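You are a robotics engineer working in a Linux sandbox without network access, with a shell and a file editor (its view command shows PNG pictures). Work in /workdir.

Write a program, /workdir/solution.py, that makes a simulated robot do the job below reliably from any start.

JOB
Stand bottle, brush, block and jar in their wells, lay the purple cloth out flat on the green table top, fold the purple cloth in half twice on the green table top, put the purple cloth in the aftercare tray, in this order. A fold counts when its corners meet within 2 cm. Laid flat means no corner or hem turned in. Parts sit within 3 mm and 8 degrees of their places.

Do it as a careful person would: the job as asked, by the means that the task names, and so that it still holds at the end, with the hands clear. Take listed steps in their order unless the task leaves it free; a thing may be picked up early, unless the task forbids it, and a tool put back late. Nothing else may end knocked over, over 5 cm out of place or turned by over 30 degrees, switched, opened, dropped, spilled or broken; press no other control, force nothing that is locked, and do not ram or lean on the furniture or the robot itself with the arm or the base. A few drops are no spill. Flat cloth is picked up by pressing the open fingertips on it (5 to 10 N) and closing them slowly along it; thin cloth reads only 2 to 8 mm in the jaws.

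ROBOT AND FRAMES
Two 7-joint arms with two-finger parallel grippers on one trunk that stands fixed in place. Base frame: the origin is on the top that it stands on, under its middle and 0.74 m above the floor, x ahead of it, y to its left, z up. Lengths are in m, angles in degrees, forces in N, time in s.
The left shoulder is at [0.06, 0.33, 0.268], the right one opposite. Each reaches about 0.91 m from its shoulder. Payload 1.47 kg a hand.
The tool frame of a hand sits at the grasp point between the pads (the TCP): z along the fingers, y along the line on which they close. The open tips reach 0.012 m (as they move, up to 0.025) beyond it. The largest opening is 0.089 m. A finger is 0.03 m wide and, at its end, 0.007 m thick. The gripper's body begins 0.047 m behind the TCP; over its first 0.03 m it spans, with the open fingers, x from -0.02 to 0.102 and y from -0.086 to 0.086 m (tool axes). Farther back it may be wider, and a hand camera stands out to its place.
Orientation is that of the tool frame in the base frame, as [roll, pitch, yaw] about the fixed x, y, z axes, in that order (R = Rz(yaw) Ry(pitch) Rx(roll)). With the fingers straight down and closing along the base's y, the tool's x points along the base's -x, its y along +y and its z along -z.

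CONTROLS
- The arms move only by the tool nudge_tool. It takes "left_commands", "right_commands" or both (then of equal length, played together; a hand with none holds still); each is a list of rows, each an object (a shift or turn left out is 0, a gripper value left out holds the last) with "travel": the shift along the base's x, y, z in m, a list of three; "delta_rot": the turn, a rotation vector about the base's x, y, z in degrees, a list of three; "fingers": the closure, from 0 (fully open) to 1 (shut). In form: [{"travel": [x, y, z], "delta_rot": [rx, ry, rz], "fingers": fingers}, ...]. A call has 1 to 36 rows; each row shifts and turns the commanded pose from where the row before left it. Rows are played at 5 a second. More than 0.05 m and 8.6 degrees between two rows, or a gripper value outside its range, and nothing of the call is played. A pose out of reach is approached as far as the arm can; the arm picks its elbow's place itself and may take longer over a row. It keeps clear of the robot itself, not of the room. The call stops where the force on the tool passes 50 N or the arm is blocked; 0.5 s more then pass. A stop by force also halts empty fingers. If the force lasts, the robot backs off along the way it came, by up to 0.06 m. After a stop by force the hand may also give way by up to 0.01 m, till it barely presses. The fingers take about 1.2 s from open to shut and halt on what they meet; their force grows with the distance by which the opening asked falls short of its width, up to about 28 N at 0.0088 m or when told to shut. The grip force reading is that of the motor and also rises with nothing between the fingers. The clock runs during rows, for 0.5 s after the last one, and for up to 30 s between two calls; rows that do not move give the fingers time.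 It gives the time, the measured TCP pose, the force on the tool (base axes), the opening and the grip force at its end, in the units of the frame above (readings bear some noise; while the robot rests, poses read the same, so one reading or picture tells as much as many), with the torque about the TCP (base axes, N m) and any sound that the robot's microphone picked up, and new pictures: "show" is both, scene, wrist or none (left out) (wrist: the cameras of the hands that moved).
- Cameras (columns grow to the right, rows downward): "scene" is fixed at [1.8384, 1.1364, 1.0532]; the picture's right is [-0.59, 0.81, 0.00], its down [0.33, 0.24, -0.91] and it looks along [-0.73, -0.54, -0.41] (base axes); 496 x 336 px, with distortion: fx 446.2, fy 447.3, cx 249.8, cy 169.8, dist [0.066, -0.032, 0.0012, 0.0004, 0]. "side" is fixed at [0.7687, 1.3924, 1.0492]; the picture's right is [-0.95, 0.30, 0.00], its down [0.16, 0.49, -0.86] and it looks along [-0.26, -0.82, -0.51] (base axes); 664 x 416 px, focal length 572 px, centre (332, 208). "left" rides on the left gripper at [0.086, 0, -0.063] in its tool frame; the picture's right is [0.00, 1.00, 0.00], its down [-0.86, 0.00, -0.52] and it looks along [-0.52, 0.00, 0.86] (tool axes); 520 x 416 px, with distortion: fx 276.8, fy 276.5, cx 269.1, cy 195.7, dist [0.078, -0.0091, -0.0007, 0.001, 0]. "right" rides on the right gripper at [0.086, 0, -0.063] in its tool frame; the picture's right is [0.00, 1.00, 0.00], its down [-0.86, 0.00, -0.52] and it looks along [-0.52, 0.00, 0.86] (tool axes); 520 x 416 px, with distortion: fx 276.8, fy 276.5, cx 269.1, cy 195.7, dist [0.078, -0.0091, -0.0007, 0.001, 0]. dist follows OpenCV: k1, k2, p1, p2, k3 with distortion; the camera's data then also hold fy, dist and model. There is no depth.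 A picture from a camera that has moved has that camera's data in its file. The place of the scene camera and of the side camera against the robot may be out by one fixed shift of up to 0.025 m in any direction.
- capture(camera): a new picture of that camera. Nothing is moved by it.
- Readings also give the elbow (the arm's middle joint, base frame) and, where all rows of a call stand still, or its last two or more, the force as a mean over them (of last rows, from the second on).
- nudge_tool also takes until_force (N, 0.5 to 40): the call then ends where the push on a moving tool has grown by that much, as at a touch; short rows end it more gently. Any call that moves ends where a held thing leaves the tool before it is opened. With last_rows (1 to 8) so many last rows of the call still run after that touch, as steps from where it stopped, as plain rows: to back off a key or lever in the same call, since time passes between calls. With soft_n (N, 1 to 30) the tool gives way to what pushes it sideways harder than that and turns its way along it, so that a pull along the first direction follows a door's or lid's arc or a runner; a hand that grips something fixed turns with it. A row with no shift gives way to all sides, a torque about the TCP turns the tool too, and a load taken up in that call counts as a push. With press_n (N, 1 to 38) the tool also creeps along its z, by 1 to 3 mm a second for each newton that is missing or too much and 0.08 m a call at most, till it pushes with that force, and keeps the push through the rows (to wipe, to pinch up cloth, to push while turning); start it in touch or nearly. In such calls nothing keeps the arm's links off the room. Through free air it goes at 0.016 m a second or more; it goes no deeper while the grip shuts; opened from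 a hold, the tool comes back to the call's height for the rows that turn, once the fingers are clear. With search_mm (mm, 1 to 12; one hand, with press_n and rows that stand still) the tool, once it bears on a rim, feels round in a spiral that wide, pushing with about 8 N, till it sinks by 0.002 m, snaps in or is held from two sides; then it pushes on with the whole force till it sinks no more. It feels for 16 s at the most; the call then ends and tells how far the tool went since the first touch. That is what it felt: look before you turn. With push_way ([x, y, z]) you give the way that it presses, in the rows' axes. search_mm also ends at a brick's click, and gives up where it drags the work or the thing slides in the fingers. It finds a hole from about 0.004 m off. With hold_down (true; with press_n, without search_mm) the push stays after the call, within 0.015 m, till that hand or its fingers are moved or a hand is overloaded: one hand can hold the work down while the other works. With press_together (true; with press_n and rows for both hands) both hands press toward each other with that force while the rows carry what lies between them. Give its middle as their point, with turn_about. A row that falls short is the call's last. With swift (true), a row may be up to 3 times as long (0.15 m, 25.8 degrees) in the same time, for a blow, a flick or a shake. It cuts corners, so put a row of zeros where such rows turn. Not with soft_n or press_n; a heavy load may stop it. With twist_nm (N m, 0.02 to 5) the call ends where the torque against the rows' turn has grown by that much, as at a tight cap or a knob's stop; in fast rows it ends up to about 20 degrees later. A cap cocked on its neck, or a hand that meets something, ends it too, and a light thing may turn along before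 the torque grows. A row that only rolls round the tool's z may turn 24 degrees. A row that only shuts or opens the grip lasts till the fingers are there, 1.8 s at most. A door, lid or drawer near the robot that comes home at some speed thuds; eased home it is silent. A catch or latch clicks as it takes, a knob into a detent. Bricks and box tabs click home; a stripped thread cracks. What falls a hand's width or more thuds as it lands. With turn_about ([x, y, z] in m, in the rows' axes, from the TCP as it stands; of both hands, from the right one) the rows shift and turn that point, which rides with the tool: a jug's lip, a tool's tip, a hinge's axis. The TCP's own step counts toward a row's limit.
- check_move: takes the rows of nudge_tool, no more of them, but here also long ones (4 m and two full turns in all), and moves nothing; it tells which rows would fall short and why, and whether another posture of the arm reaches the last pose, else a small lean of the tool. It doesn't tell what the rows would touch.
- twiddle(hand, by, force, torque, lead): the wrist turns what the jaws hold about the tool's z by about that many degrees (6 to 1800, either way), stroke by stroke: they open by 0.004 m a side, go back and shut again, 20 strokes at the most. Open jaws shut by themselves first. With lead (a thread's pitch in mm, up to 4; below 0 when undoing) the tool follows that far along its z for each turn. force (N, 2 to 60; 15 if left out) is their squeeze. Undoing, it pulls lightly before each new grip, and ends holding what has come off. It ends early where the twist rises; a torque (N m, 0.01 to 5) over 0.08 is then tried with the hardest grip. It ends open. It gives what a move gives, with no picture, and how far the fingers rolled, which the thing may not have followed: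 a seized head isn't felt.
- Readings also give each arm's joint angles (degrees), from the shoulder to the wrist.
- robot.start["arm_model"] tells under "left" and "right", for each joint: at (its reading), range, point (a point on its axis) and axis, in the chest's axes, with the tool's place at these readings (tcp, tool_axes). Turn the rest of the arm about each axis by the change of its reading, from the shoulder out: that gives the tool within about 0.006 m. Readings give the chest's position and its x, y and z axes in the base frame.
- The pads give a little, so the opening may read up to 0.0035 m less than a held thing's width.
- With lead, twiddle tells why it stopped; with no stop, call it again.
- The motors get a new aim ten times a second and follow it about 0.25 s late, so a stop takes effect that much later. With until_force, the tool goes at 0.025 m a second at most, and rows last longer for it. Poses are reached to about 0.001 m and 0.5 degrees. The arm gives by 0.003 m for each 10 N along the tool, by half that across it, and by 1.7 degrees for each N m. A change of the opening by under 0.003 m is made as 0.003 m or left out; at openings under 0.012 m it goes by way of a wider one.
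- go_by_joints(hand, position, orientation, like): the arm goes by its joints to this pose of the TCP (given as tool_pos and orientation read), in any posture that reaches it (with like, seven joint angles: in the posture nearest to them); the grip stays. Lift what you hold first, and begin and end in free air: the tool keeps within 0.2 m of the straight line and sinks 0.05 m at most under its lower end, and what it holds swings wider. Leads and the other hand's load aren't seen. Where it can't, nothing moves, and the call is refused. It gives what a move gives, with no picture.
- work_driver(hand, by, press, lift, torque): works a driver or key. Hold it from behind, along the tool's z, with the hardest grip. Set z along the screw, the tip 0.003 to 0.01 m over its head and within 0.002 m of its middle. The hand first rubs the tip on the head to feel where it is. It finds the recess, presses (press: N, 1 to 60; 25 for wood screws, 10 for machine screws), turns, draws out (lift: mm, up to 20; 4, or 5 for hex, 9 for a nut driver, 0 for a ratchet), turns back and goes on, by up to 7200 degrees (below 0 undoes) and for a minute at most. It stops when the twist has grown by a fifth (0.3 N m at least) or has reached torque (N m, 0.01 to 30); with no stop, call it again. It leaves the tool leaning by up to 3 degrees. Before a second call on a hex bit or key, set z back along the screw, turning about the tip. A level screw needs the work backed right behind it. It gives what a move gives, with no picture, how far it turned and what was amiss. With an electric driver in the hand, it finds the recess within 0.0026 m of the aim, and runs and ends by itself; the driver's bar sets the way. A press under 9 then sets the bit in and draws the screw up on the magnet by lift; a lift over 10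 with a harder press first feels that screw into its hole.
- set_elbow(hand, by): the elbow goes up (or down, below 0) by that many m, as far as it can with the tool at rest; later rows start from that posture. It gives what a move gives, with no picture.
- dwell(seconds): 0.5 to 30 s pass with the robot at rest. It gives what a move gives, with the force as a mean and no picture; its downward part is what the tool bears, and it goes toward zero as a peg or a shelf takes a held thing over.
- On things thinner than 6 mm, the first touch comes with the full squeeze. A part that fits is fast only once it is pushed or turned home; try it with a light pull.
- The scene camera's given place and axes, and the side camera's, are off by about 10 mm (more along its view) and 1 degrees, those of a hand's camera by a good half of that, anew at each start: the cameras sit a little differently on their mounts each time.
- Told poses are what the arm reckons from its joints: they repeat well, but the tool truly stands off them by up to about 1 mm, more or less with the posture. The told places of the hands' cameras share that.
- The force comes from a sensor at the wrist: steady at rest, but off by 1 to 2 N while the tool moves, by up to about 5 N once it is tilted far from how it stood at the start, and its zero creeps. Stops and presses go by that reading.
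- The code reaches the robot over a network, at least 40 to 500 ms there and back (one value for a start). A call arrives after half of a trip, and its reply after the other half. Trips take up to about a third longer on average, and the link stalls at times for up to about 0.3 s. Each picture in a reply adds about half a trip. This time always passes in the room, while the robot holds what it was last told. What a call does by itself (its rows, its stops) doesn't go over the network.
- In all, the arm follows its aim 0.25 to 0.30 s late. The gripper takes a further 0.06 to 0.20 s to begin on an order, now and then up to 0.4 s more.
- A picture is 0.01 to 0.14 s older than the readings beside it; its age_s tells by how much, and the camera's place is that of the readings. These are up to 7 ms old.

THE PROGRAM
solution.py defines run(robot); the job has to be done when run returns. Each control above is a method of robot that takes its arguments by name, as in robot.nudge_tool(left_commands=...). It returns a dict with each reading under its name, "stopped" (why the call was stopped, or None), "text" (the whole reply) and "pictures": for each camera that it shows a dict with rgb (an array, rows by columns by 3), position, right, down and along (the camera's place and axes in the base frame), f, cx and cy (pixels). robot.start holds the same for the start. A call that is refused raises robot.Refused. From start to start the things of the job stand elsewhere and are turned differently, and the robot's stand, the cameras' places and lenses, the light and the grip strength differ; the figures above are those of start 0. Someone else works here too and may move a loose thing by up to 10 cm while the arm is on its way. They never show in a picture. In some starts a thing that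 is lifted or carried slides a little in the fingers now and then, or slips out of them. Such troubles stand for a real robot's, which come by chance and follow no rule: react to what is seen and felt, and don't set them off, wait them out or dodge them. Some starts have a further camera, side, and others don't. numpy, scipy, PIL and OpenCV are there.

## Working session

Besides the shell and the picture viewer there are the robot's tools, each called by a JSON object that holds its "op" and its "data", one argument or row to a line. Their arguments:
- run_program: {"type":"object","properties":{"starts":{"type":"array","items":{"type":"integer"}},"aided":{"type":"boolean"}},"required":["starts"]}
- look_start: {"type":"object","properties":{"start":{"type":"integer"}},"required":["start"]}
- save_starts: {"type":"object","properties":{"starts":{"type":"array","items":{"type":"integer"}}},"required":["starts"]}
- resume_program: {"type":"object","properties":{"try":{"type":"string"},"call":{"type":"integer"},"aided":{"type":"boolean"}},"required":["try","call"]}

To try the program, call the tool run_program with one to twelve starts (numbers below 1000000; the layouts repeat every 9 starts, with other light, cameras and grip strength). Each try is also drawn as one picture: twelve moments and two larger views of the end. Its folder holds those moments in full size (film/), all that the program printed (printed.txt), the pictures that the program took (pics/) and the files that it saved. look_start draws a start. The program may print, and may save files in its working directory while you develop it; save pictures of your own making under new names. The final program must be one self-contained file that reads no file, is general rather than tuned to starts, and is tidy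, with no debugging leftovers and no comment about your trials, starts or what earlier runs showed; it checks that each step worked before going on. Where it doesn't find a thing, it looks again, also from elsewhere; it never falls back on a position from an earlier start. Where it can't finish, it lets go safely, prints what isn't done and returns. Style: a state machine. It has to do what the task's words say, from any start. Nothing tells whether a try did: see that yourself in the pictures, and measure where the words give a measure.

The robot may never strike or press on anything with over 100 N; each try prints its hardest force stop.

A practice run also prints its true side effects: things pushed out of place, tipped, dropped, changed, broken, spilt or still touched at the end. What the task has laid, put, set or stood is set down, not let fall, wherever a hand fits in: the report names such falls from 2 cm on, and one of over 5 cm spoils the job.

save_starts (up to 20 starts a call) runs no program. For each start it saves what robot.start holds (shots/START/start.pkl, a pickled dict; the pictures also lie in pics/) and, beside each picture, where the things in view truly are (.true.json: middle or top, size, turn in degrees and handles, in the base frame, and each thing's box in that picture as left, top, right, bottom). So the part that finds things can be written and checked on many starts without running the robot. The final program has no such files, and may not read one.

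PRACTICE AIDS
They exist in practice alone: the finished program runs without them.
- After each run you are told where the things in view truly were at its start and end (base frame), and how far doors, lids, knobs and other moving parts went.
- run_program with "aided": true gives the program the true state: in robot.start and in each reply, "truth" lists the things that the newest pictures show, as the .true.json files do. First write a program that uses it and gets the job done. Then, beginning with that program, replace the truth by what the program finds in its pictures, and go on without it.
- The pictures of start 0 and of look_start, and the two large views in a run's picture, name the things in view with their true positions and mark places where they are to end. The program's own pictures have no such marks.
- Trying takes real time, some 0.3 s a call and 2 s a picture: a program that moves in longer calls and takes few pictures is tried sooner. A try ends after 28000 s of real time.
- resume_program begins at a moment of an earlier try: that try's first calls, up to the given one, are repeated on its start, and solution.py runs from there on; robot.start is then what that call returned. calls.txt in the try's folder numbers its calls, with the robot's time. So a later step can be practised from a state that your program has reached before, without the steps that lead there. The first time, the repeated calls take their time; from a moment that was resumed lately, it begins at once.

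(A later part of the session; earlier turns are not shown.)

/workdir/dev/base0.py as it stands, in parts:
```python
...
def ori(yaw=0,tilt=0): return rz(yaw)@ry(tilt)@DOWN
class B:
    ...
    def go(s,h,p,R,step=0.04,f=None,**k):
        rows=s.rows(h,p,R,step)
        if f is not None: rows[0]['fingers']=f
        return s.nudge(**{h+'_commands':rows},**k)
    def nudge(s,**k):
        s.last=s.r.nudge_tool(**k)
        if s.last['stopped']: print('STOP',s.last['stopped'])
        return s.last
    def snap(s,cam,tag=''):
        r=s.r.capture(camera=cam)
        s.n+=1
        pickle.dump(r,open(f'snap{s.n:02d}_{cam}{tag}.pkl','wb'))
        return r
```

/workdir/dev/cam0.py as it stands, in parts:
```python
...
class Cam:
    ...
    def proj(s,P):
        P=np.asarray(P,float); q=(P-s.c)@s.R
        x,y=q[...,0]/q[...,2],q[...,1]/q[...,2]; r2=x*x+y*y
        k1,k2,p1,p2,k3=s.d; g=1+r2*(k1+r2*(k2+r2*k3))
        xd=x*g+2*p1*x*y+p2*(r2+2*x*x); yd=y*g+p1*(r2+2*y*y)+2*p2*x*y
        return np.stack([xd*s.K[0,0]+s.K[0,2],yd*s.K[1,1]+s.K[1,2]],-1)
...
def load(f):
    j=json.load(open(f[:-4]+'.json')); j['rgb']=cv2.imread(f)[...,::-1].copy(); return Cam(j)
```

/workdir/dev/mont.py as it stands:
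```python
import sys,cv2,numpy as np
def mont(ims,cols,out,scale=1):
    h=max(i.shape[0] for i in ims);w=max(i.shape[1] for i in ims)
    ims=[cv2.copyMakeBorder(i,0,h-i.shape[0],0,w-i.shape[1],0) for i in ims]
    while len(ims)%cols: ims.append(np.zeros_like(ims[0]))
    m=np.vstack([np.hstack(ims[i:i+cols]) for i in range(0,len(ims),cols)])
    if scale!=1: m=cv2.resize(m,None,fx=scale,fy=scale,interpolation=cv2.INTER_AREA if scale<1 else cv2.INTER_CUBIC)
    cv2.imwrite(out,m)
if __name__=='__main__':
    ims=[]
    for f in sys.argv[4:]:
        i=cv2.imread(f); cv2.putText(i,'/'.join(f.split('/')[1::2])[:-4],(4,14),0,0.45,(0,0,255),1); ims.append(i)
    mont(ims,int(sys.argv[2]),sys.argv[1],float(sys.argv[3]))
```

```bash
cd /workdir; d=$(ls -d runs/* | tail -1); cat $d/printed.txt | cut -c1-600;  python3 dev/mont.py tmp/a.png 3 1 $(ls $d/pics/*.png | grep -v 000_)
```

```text
(3.8, [0.3795, -0.28, 0.2199], [-180.0, -19.9, -179.9], [-57.8, -22.7, 58.2, 127.6, 17.4, 85.9, 170.3], [0.051, -0.2321, 0.5489])
(7.0, [0.3403, -0.22, 0.22], [-179.8, -25.0, -90.0], [-21.4, -36.2, 50.5, 140.7, 3.9, 73.6, 109.3], [-0.061, -0.2391, 0.524])
STOP stopped in row 7 (right hand): the arm was blocked (upper arm on something outside); the commanded pose is now the measured one
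(10.0, [0.3373, -0.2465, 0.2189], [178.4, -22.8, -53.0], [-4.2, -46.0, 33.2, 154.9, 1.0, 61.1, 74.1], [-0.1181, -0.2879, 0.5032])
STOP stopped in row 4 (right hand): the arm was blocked; the commanded pose is now the measured one
(11.6, [0.336, -0.2553, 0.217], [176.2, -21.2, -34.8], [2.1, -48.8, 25.1, 159.3, -1.1, 57.5, 56.8], [-0.1299, -0.3151, 0.497])
STOP stopped in row 2 (right hand): the arm was blocked (upper arm on something outside); the commanded pose is now the measured one
(13.6, [0.348, -0.2547, 0.2161], [176.1, -20.8, -32.2], [1.5, -46.0, 24.2, 158.4, -2.0, 55.1, 54.2], [-0.1181, -0.3131, 0.506])
(17.7, [0.3608, -0.2005, 0.1201], [-180.0, 0.2, 90.0], [34.9, -18.1, -11.9, 154.4, -5.6, 43.6, -62.4], [0.0309, -0.3629, 0.562])
[0.197, -0.443, 0.07] 270 every row is in reach
[0.197, -0.443, 0.07] 225 every row is in reach
[0.197, -0.443, 0.07] 180 every row is in reach
[0.197, -0.4, 0.07] 270 right hand would fall short: row 7 (row 7: joint 2, 4 at its end (1 is at the shoulder); short by 0.01 m and 0.0 degrees; another posture of the arm reaches the last pose)
[0.197, -0.4, 0.07] 225 right hand would fall short: row 7 (row 7: joint 2, 4 at its end (1 is at the shoulder); short by 0.01 m and 2.0 degrees; no clear posture reaches the last pose from here; it does with the tool turned by [11.0, 11.0, 0.0] degrees about the base axes)
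[0.197, -0.4, 0.07] 180 right hand would fall short: row 12 (row 12: joint 2, 4 at its end (1 is at the shoulder); short by 0.012 m and 4.0 degrees; another posture of the arm reaches the last pose)
[0.197, -0.363, 0.06] 270 right hand would fall short: row 6 (row 6: joint 2, 4 at its end (1 is at the shoulder); short by 0.031 m and 0.0 degrees; no clear posture reaches the last pose from here; it does with the tool turned by [0.0, 15.0, 0.0] degrees about the base axes)
[0.197, -0.363, 0.06] 225 right hand would fall short: row 6 (row 6: joint 2, 4 at its end (1 is at the shoulder); short by 0.031 m and 6.0 degrees; another posture of the arm reaches the last pose)
[0.197, -0.363, 0.06] 180 right hand would fall short: row 11, 12 (row 11: joint 2, 4 at its end (1 is at the shoulder); short by 0.014 m and 5.0 degrees; another posture of the arm reaches the last pose)
[0.197, -0.314, 0.04] 270 right hand would fall short: row 5, 6 (row 5: joint 4 at its end (1 is at the shoulder); short by 0.006 m and 0.0 degrees; no clear posture reaches the last pose from here; it does with the tool turned by [0.0, 30.0, 0.0] degrees about the base axes)
[0.197, -0.314, 0.04] 225 right hand would fall short: row 5, 6 (row 5: joint 4 at its end (1 is at the shoulder); short by 0.006 m and 1.0 degrees; another posture of the arm reaches the last pose)
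[0.197, -0.314, 0.04] 180 right hand would fall short: row 11, 12 (row 11: joint 2, 4 at its end (1 is at the shoulder); short by 0.018 m and 7.0 degrees; another posture of the arm reaches the last pose)
[0.164, -0.109, 0.06] 270 every row is in reach
[0.164, -0.109, 0.06] 225 every row is in reach
[0.164, -0.109, 0.06] 180 every row is in reach
[0.176, -0.23, 0.06] 270 right hand would fall short: row 5 (row 5: joint 2, 4 at its end (1 is at the shoulder); short by 0.012 m and 0.0 degrees; another posture of the arm reaches the last pose)
[0.176, -0.23, 0.06] 225 right hand would fall short: row 6 (row 6: joint 4 at its end (1 is at the shoulder); short by 0.016 m and 4.0 degrees; another posture of the arm reaches the last pose)
[0.176, -0.23, 0.06] 180 right hand would fall short: row 12 (row 12: joint 2, 4 at its end (1 is at the shoulder); short by 0.012 m and 5.0 degrees; another posture of the arm reaches the last pose)
[0.28, -0.47, 0.06] 270 every row is in reach
[0.28, -0.47, 0.06] 225 every row is in reach
[0.28, -0.47, 0.06] 180 every row is in reach
{'stopped': None, 'text': 'every row is in reach', 'every row is in reach': '', 'truth': [{'name': 'aftercare tray', 'centre': [0.288, -0.376, 0.014], 'size': [0.192, 0.256, 0.028], 'yaw': 89.0, 'tilt': 0, 'foot_top_z': [0.0, 0.028]}, {'name': 'chain wash bottle', 'centre': [0.164, -0.109, 0.04], 'size': [0.03, 0.03, 0.079], 'yaw': 126.0, 'tilt': 0, 'foot_top_z': [0.0, 0.079]}, {'name': 'chain brush', 'centre': [0.238, -0.128, 0.038], 'size': [0.022, 0.022, 0.076], 'yaw': 94.0, 'tilt': 0, 'foot_top_z': [0.0, 0.076]}, {'name': 'buffing block', 'centre': [0.415, -0.167, 0.03], 'size': [0.016, 0.
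(24.7, [0.3604, -0.0007, 0.2005], [179.9, 0.0, -90.0], [13.2, -3.0, 34.0, 124.5, 2.1, 58.1, -43.9], [0.0808, 0.2951, 0.5631])
(27.8, [0.36, 0.0005, 0.2003], [-179.9, -0.1, -179.9], [16.8, -3.2, 30.4, 124.8, 2.0, 58.0, -133.9], [0.0801, 0.296, 0.563])
```

View /workdir/tmp/a.png

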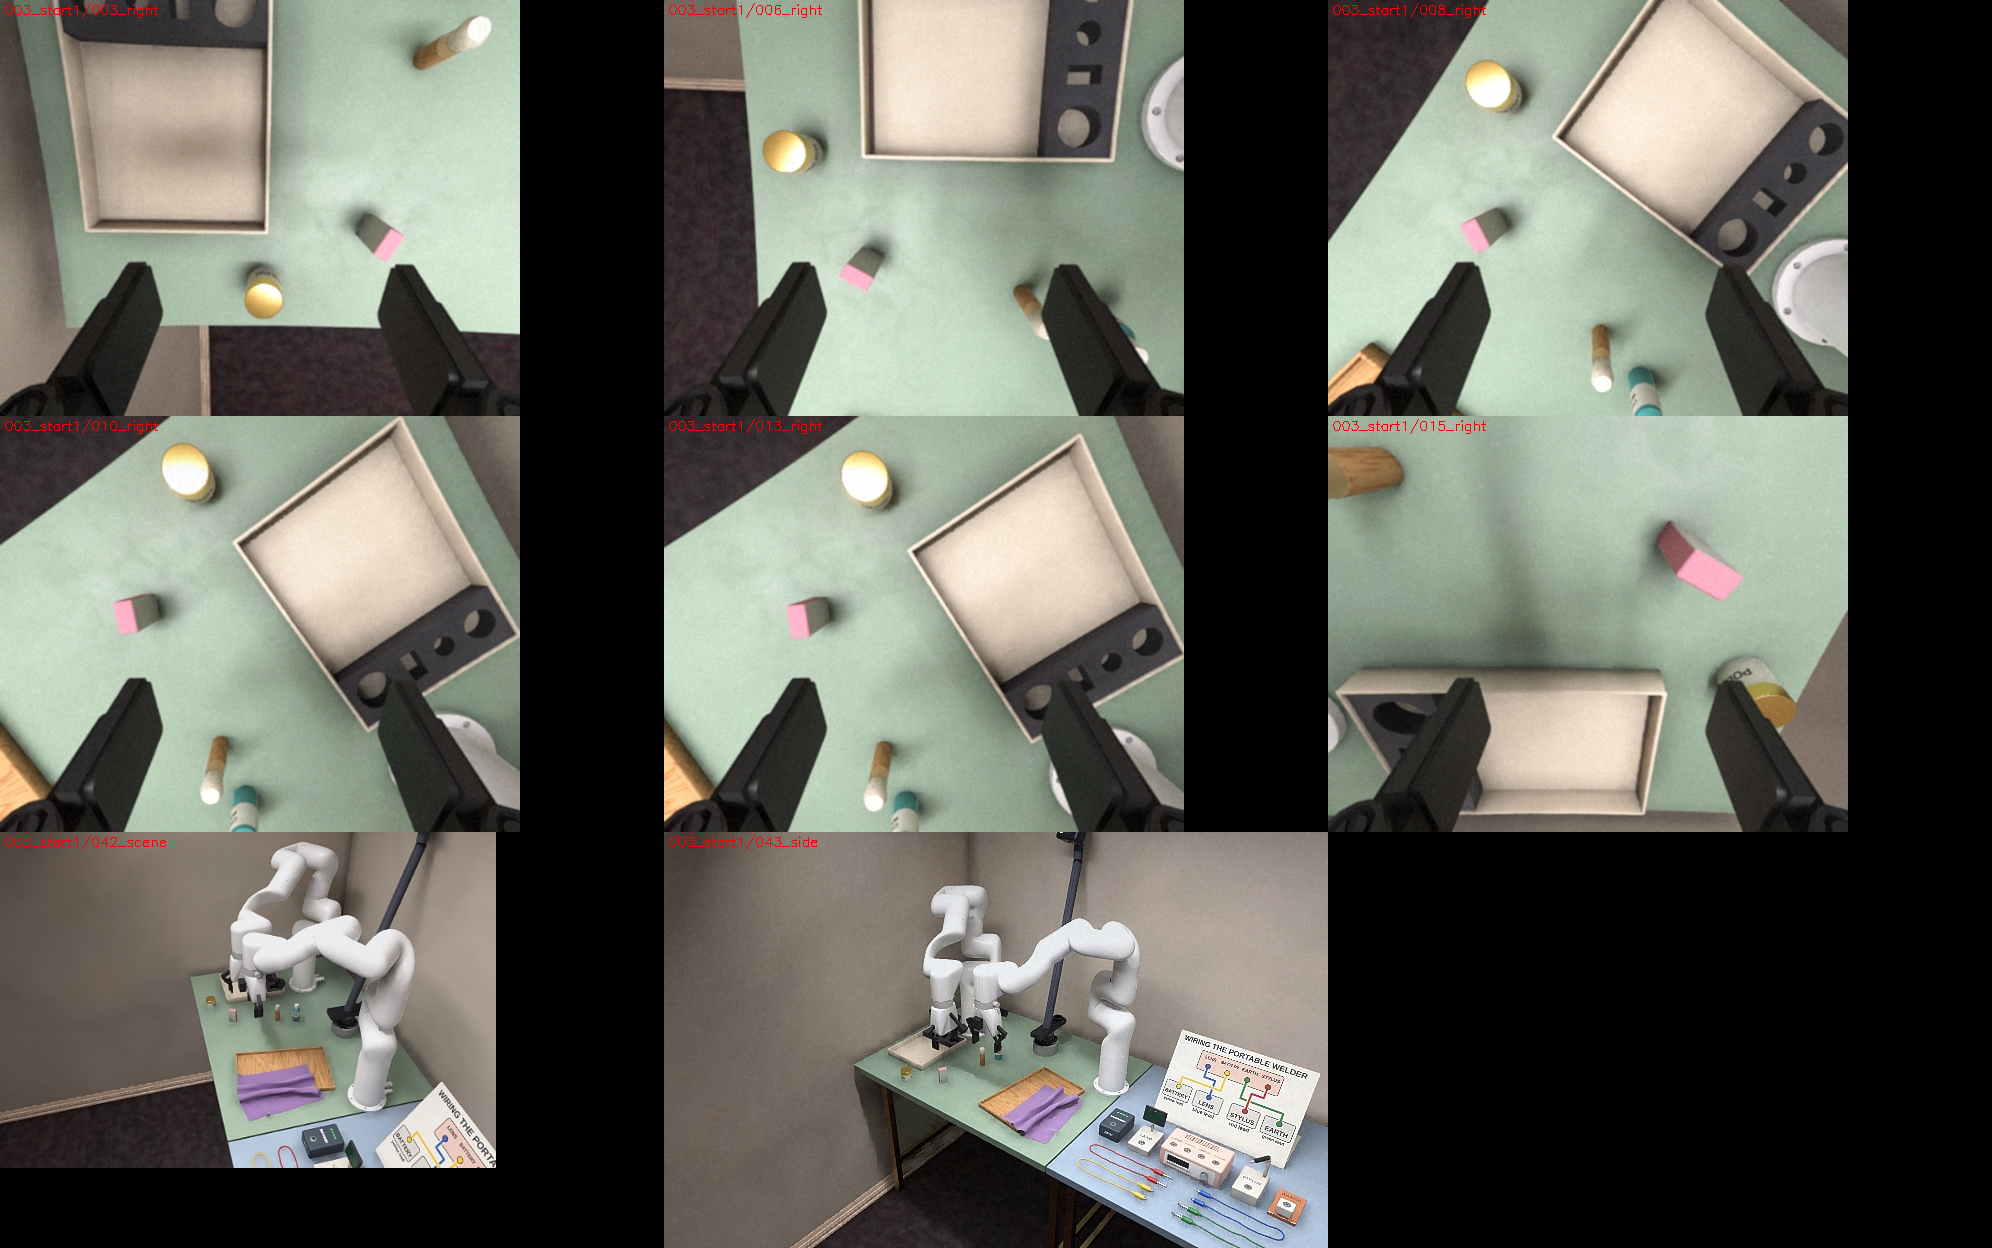

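```bash
cd /workdir; cat > dev/kin0.py <<'E'
import numpy as np,pickle
from scipy.spatial.transform import Rotation as Rot
def rotm(a,t):
    K=np.array([[0,-a[2],a[1]],[a[2],0,-a[0]],[-a[1],a[0],0]]); return np.eye(3)+np.sin(t)*K+(1-np.cos(t))*K@K
class Arm:
    def __init__(s,m,chest):
        s.at=np.array(m['at']);s.rng=np.array(m['range']);s.pt=np.array(m['point'])+chest;s.ax=np.array(m['axis']);s.ax/=np.linalg.norm(s.ax,axis=1)[:,None]
        s.tcp=np.array(m['tcp'])+chest;s.R=np.array(m['tool_axes']).T
    def fk(s,q):
        R=np.eye(3);t=np.zeros(3);P=[];A=[]
        for i in range(7):
            P.append(R@s.pt[i]+t);A.append(R@s.ax[i])
            Q=rotm(s.ax[i],np.radians(q[i]-s.at[i])); t=t+R@(s.pt[i]-Q@s.pt[i]);R=R@Q
        return R@s.tcp+t,R@s.R,np.array(P),np.array(A)
    def jac(s,q):
        p,R,P,A=s.fk(q); return p,R,np.vstack([np.cross(A,p-P).T,A.T]),P
    def track(s,q,p1,R1,w=1.0,n=40):
        q=np.array(q,float);p0,R0,_,_=s.fk(q);rv=Rot.from_matrix(R1@R0.T).as_rotvec()
        for k in range(1,n+4):
            u=min(1,k/n);p,R,J,P=s.jac(q)
            e=np.r_[p0+(p1-p0)*u-p,Rot.from_matrix(Rot.from_rotvec(rv*u).as_matrix()@R0@R.T).as_rotvec()]
            q+=np.degrees(np.linalg.pinv(J)@e)
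        return q
if __name__=='__main__':
    np.set_printoptions(precision=4,suppress=True)
    d=pickle.load(open('shots/1/start.pkl','rb'))
    for h in ['left','right']:
        a=Arm(d['arm_model'][h],np.array(d['chest position']))
        print(*a.fk(np.zeros(7)),sep='\n')
    L=[(d['right_tool_pos'],d['right_orientation'],d['right_joint angles']),([0.3795, -0.28, 0.2199], [-180.0, -19.9, -179.9], [-57.8, -22.7, 58.2, 127.6, 17.4, 85.9, 170.3]),([0.3403, -0.22, 0.22], [-179.8, -25.0, -90.0], [-21.4, -36.2, 50.5, 140.7, 3.9, 73.6, 109.3]),([0.3373, -0.2465, 0.2189], [178.4, -22.8, -53.0], [-4.2, -46.0, 33.2, 154.9, 1.0, 61.1, 74.1]),([0.348, -0.2547, 0.2161], [176.1, -20.8, -32.2], [1.5, -46.0, 24.2, 158.4, -2.0, 55.1, 54.2]),([0.3608, -0.2005, 0.1201], [-180.0, 0.2, 90.0], [34.9, -18.1, -11.9, 154.4, -5.6, 43.6, -62.4])]
    for A,B in zip(L,L[1:]):
        print(a.fk(B[2])[0]-B[0], a.track(A[2],np.array(B[0]),Rot.from_euler('xyz',B[1],degrees=True).as_matrix()).round(1),B[2])
E
python3 dev/kin0.py
cat dev/base0.py > solution.py; cat >> solution.py <<'E'
def brief(r,h): return (r['time_s'],r[h+'_tool_pos'],r[h+'_orientation'],r[h+'_joint angles'],r[h+'_elbow'])
def eul(R): return Rot.from_matrix(R).as_euler('xyz',degrees=True).tolist()
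def run(robot):
    b=B(robot)
    r=b.go('left',[0.42,0.15,0.30],ori(0,0))
    r=b.go('right',[0.45,-0.25,0.22],ori(0,0)); print(brief(r,'right'))
    b.last=r=robot.go_by_joints(hand='left',position=[0.45,0.0,0.2],orientation=eul(ori(270,-55))); print(brief(r,'left'), r['text'][:300]); b.snap('left')
    r=b.go('right',[0.45,-0.25,0.22],ori(90,0)); print(brief(r,'right')); b.snap('left')
    r=b.go('right',[0.45,-0.25,0.22],ori(90,0),f=0.55); b.nudge(right_commands=[{}]*4); print(b.last['right_grip_width']); b.snap('left')
    r=b.go('right',[0.45,-0.25,0.22],ori(90,0),f=1.0); b.nudge(right_commands=[{}]*4); print(b.last['right_grip_width']); b.snap('left'); b.snap('right')
    r=b.go('right',[0.45,-0.25,0.32],ori(0,0),f=0.55); b.snap('left')
    r=b.go('right',[0.45,-0.25,0.12],ori(0,0),f=0.55); b.snap('left')
    for k in range(3):
        b.nudge(right_commands=[{}]*10); print(brief(b.last,'right'))
E
```

```text
[-0.0411  0.3302  1.1503]
[[-1.     -0.0002 -0.    ]
 [ 0.0002 -1.      0.0001]
 [-0.      0.0001  1.    ]]
[[ 0.06    0.3301  0.2678]
 [ 0.06    0.3301  0.2678]
 [ 0.06    0.3301  0.5608]
 [ 0.1125  0.3301  0.5609]
 [ 0.035   0.3301  0.9034]
 [ 0.035   0.3301  0.9034]
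 [-0.0411  0.3302  1.0005]]
[[ 0.      0.     -1.    ]
 [ 0.      1.      0.    ]
 [-0.     -0.     -1.    ]
 [ 0.0001  1.      0.    ]
 [-0.     -0.     -1.    ]
 [ 0.0001  1.     -0.    ]
 [ 0.     -0.0001 -1.    ]]
[-0.0409 -0.3299  1.1502]
[[-1.     -0.0001  0.    ]
 [ 0.0001 -1.     -0.0001]
 [ 0.     -0.0001  1.    ]]
[[ 0.06   -0.3299  0.2678]
 [ 0.06   -0.3299  0.2678]
 [ 0.06   -0.3298  0.5608]
 [ 0.1125 -0.3299  0.5608]
 [ 0.035  -0.33    0.9034]
 [ 0.035  -0.33    0.9034]
 [-0.0409 -0.3299  1.0004]]
[[ 0.      0.      1.    ]
 [-0.      1.      0.    ]
 [-0.0001 -0.0001  1.    ]
 [-0.0001  1.      0.0001]
 [ 0.     -0.0001  1.    ]
 [ 0.      1.      0.0001]
 [ 0.     -0.0001  1.    ]]
[0.0001 0.0002 0.    ] [-57.8 -22.7  58.2 127.6  17.4  85.9 170.3] [-57.8, -22.7, 58.2, 127.6, 17.4, 85.9, 170.3]
[ 0.0002  0.0003 -0.0003] [-21.9 -36.6  50.8 140.7   4.3  73.7 108.8] [-21.4, -36.2, 50.5, 140.7, 3.9, 73.6, 109.3]
[-0.0001  0.0001 -0.0002] [ -4.6 -46.1  33.5 154.8   1.3  61.1  73.9] [-4.2, -46.0, 33.2, 154.9, 1.0, 61.1, 74.1]
[0.0002 0.0002 0.0001] [  1.3 -46.1  24.4 158.4  -1.8  55.2  54.1] [1.5, -46.0, 24.2, 158.4, -2.0, 55.1, 54.2]
[-0.0001 -0.0001 -0.0004] [ 35.2 -18.2 -12.2 154.4  -5.7  43.6 -62.2] [34.9, -18.1, -11.9, 154.4, -5.6, 43.6, -62.4]
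```

{"op": "run_program", "data": {
  "starts": [2]
}}

```text
start 2: the program ran to its end; ended at 32 s after 20 calls; force stops 0; side effects: none; picture: runs/004_start2/film.png
truly, at the start (base frame, m): aftercare tray middle [0.357, -0.382, 0.014], turned 88.0 degrees; chain wash bottle middle [0.359, -0.16, 0.04], turned 76.0 degrees; chain brush middle [0.26, -0.176, 0.038], turned 77.0 degrees; buffing block middle [0.353, -0.112, 0.03], turned 113.0 degrees; polish jar middle [0.442, -0.112, 0.021], turned 86.0 degrees; purple cloth middle [0.341, 0.232, 0.013], its own corners [[0.453, 0.169, 0.001], [0.467, 0.329, 0.003], [0.196, 0.301, 0.001], [0.205, 0.143, 0.007]], 61% lying open; green table top top [0.185, -0.073, 0.0], turned -90.0 degrees; aftercare tray top [0.389, -0.383, 0.004], turned -92.0 degrees; wooden tray middle [0.245, 0.144, 0.009], turned 82.0 degrees
truly, at the end (base frame, m): aftercare tray middle [0.357, -0.382, 0.014], turned 88.0 degrees; chain wash bottle middle [0.359, -0.16, 0.04], turned 76.0 degrees; chain brush middle [0.26, -0.176, 0.038], turned 77.0 degrees; buffing block middle [0.353, -0.112, 0.03], turned 113.0 degrees; polish jar middle [0.442, -0.112, 0.021], turned 86.0 degrees; purple cloth middle [0.341, 0.232, 0.013], its own corners [[0.453, 0.169, 0.001], [0.467, 0.329, 0.003], [0.196, 0.301, 0.001], [0.205, 0.143, 0.007]], 61% lying open; green table top top [0.185, -0.073, 0.0], turned -90.0 degrees; aftercare tray top [0.389, -0.383, 0.004], turned -92.0 degrees; wooden tray middle [0.245, 0.144, 0.009], turned 82.0 degrees
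(3.3, [0.4497, -0.2499, 0.22], [-179.9, 0.1, -180.0], [-59.3, -31.4, 62.1, 130.5, 29.7, 68.3, 167.1], [0.0329, -0.1931, 0.531])
(8.4, [0.4501, 0.0004, 0.1995], [-179.8, 55.1, 90.2], [8.9, 1.7, 16.0, 132.9, 77.0, 49.4, 58.2], [0.116, 0.307, 0.559]) time_s: 8.4
left_tool_pos: [0.4501, 0.0004, 0.1995]
left_orientation: [-179.8, 55.1, 90.2]
left_force: [-0.8, 0.4, 0.8]
left_moment: [0.07, -0.08, 0.1]
left_grip_width: 0.0888
left_grip_force: 0.1
left_joint angles: [8.9, 1.7, 16.0, 132.9, 77.0, 49.4, 58.2]
left_elbow: [0.116, 0.307, 0.559]
right_to
(11.8, [0.4502, -0.2503, 0.2197], [-179.9, 0.0, -89.9], [-40.0, -19.8, 47.3, 131.6, 16.2, 62.9, 88.0], [0.034, -0.2581, 0.5561])
0.0404
0.0
(26.8, [0.4495, -0.2496, 0.1204], [180.0, -0.2, 179.9], [-72.5, -29.5, 82.0, 138.5, 37.7, 52.9, 163.3], [0.068, -0.183, 0.527])
(29.5, [0.4495, -0.2496, 0.1204], [180.0, -0.2, 179.9], [-72.5, -29.5, 82.0, 138.5, 37.7, 52.9, 163.3], [0.068, -0.183, 0.527])
(32.2, [0.4495, -0.2496, 0.1204], [180.0, -0.2, 179.9], [-72.5, -29.5, 82.0, 138.5, 37.7, 52.9, 163.3], [0.068, -0.183, 0.527])
```

```bash
cd /workdir; d=$(ls -d runs/* | tail -1); cat > tmp/t.py <<E
import sys;sys.path.insert(0,'dev')
from cam0 import *
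from mont import mont
import glob
ims=[]
fs=sorted(glob.glob('$d/snap*left.pkl'))
for f in fs[:3]+fs[-1:]:
    r=pickle.load(open(f,'rb'));c=Cam(r['pictures']['left']);p=np.array(r['right_tool_pos'])
    res=0.0005
    Z,X=np.meshgrid(np.arange(0.36,-0.04,-res),np.arange(-0.13,0.13,res),indexing='ij')
    uv=c.proj(np.stack([X,0*X,Z],-1)+p).astype(np.float32)
    im=cv2.remap(c.rgb,uv[...,0],uv[...,1],cv2.INTER_CUBIC); im=(255*(im/255.)**0.6).astype(np.uint8)[...,::-1].copy()
    for z in np.arange(-0.04,0.36,0.02):
        v=int((0.36-z)/res);cv2.line(im,(0,v),(520,v),(0,0,255) if abs(z)<1e-6 else (255,150,0),1);cv2.putText(im,'%.2f'%z,(0,v),0,0.4,(0,0,255))
    for x in np.arange(-0.12,0.13,0.02):
        u=int((x+0.13)/res);cv2.line(im,(u,0),(u,800),(0,0,255) if abs(x)<1e-6 else (255,150,0),1)
    ims.append(im);print(c.c-p)
mont(ims,4,'tmp/a.png',0.9)
E
python3 tmp/t.py
```

```text
Traceback (most recent call last):
  File "/workdir/tmp/t.py", line 8, in <module>
    r=pickle.load(open(f,'rb'));c=Cam(r['pictures']['left']);p=np.array(r['right_tool_pos'])
                                                                        ~^^^^^^^^^^^^^^^^^^
KeyError: 'right_tool_pos'
```

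View /workdir/tmp/a.png

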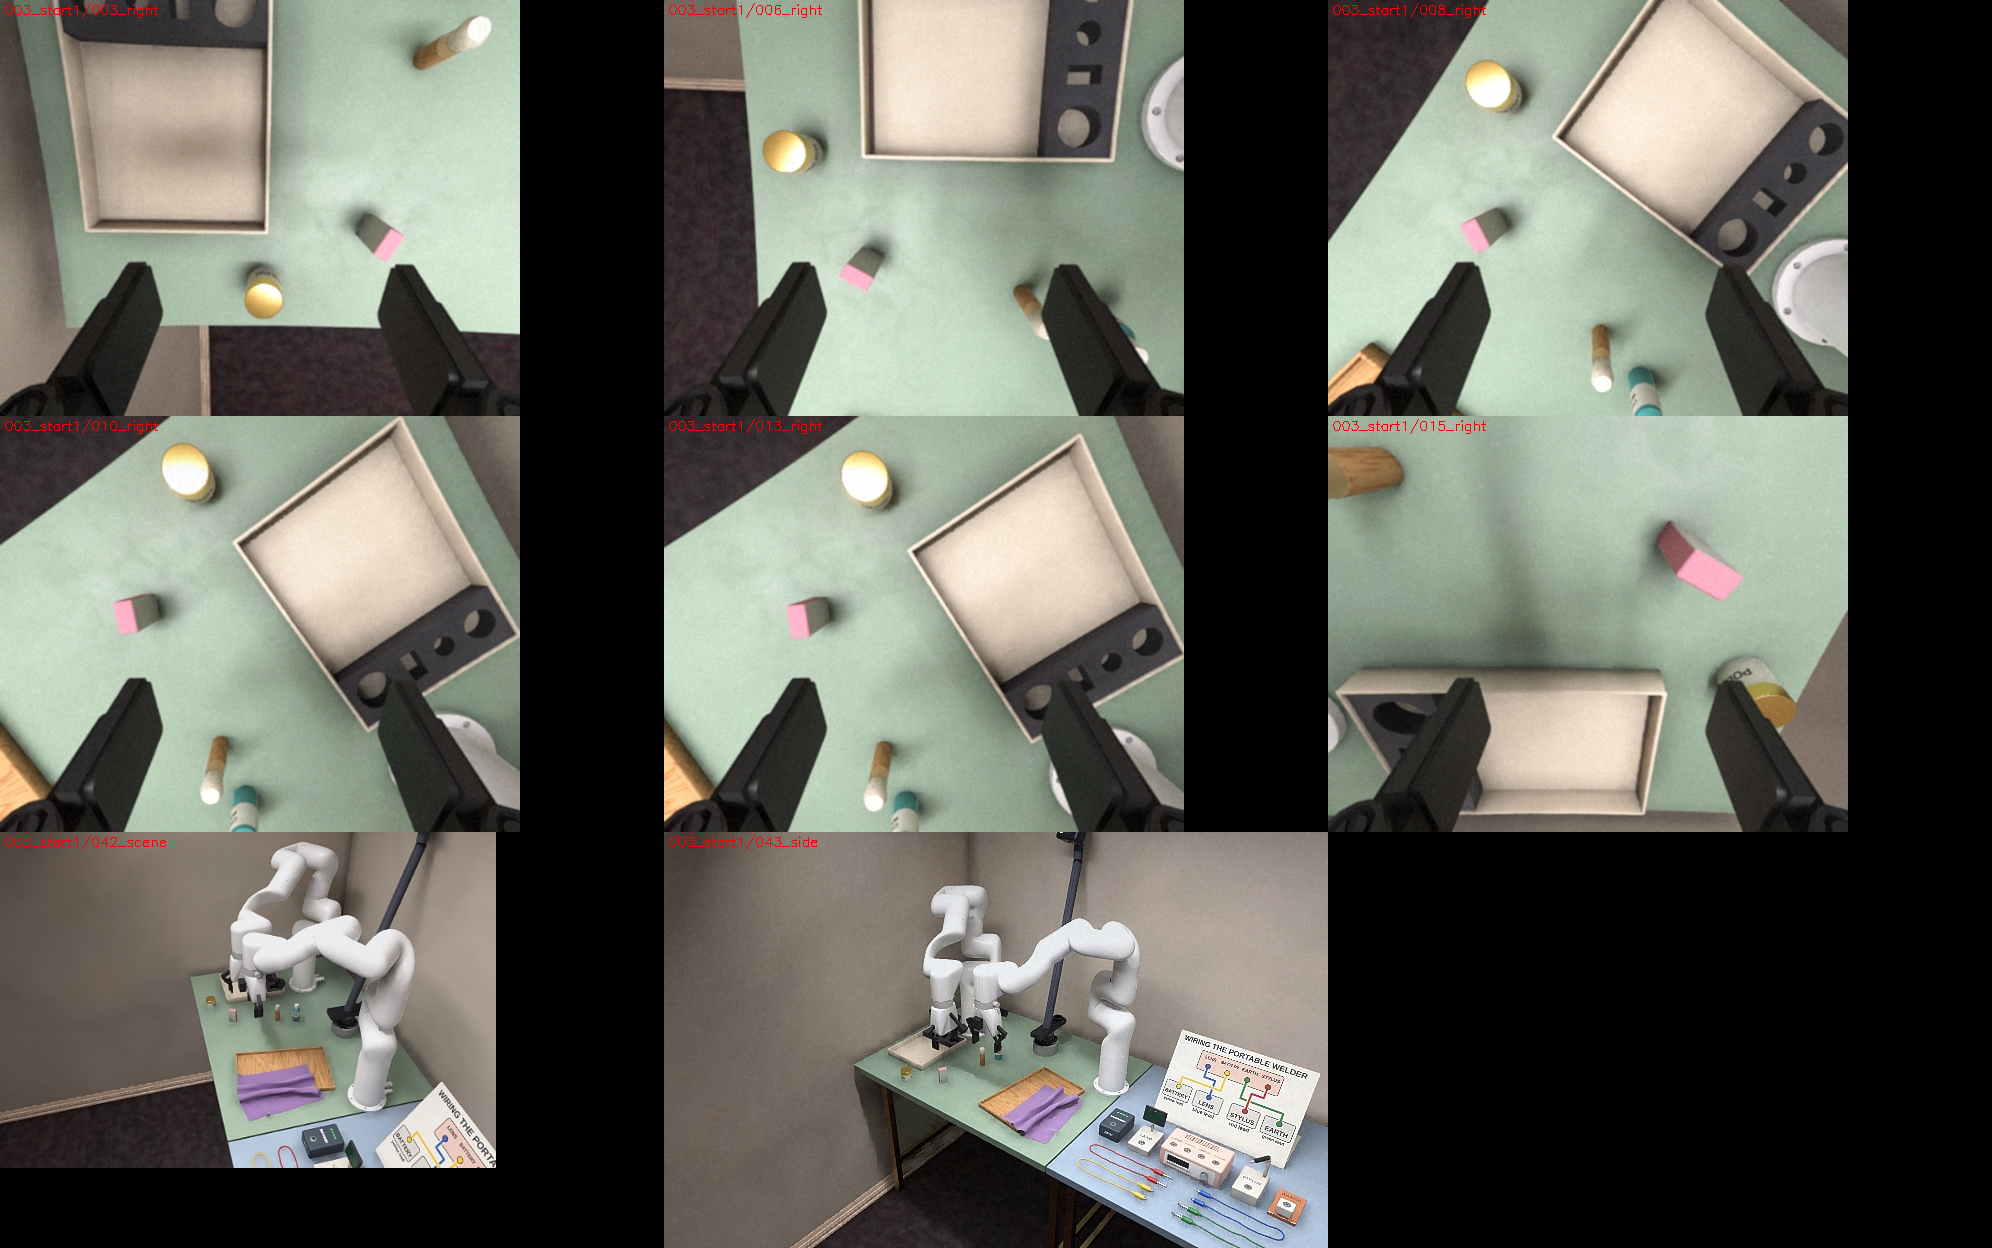

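```bash
cd /workdir; rm tmp/a.png; sed -i "s/p=np.array(r\['right_tool_pos'\])/p=np.array([0.45,-0.25,0.12 if f==fs[-1] else 0.22])/" tmp/t.py; python3 tmp/t.py; python3 -c "
import pickle,glob;r=pickle.load(open(sorted(glob.glob('runs/004*/snap*'))[0],'rb'));print(r.keys(),r['text'])"
```

```text
[-2.00e-04  3.52e-01 -5.41e-02]
[-1.00e-04  3.52e-01 -5.40e-02]
[-1.00e-04  3.52e-01 -5.40e-02]
[-1.00e-04  3.52e-01  4.61e-02]
dict_keys(['stopped', 'text', 'taken', 'pictures']) taken
```

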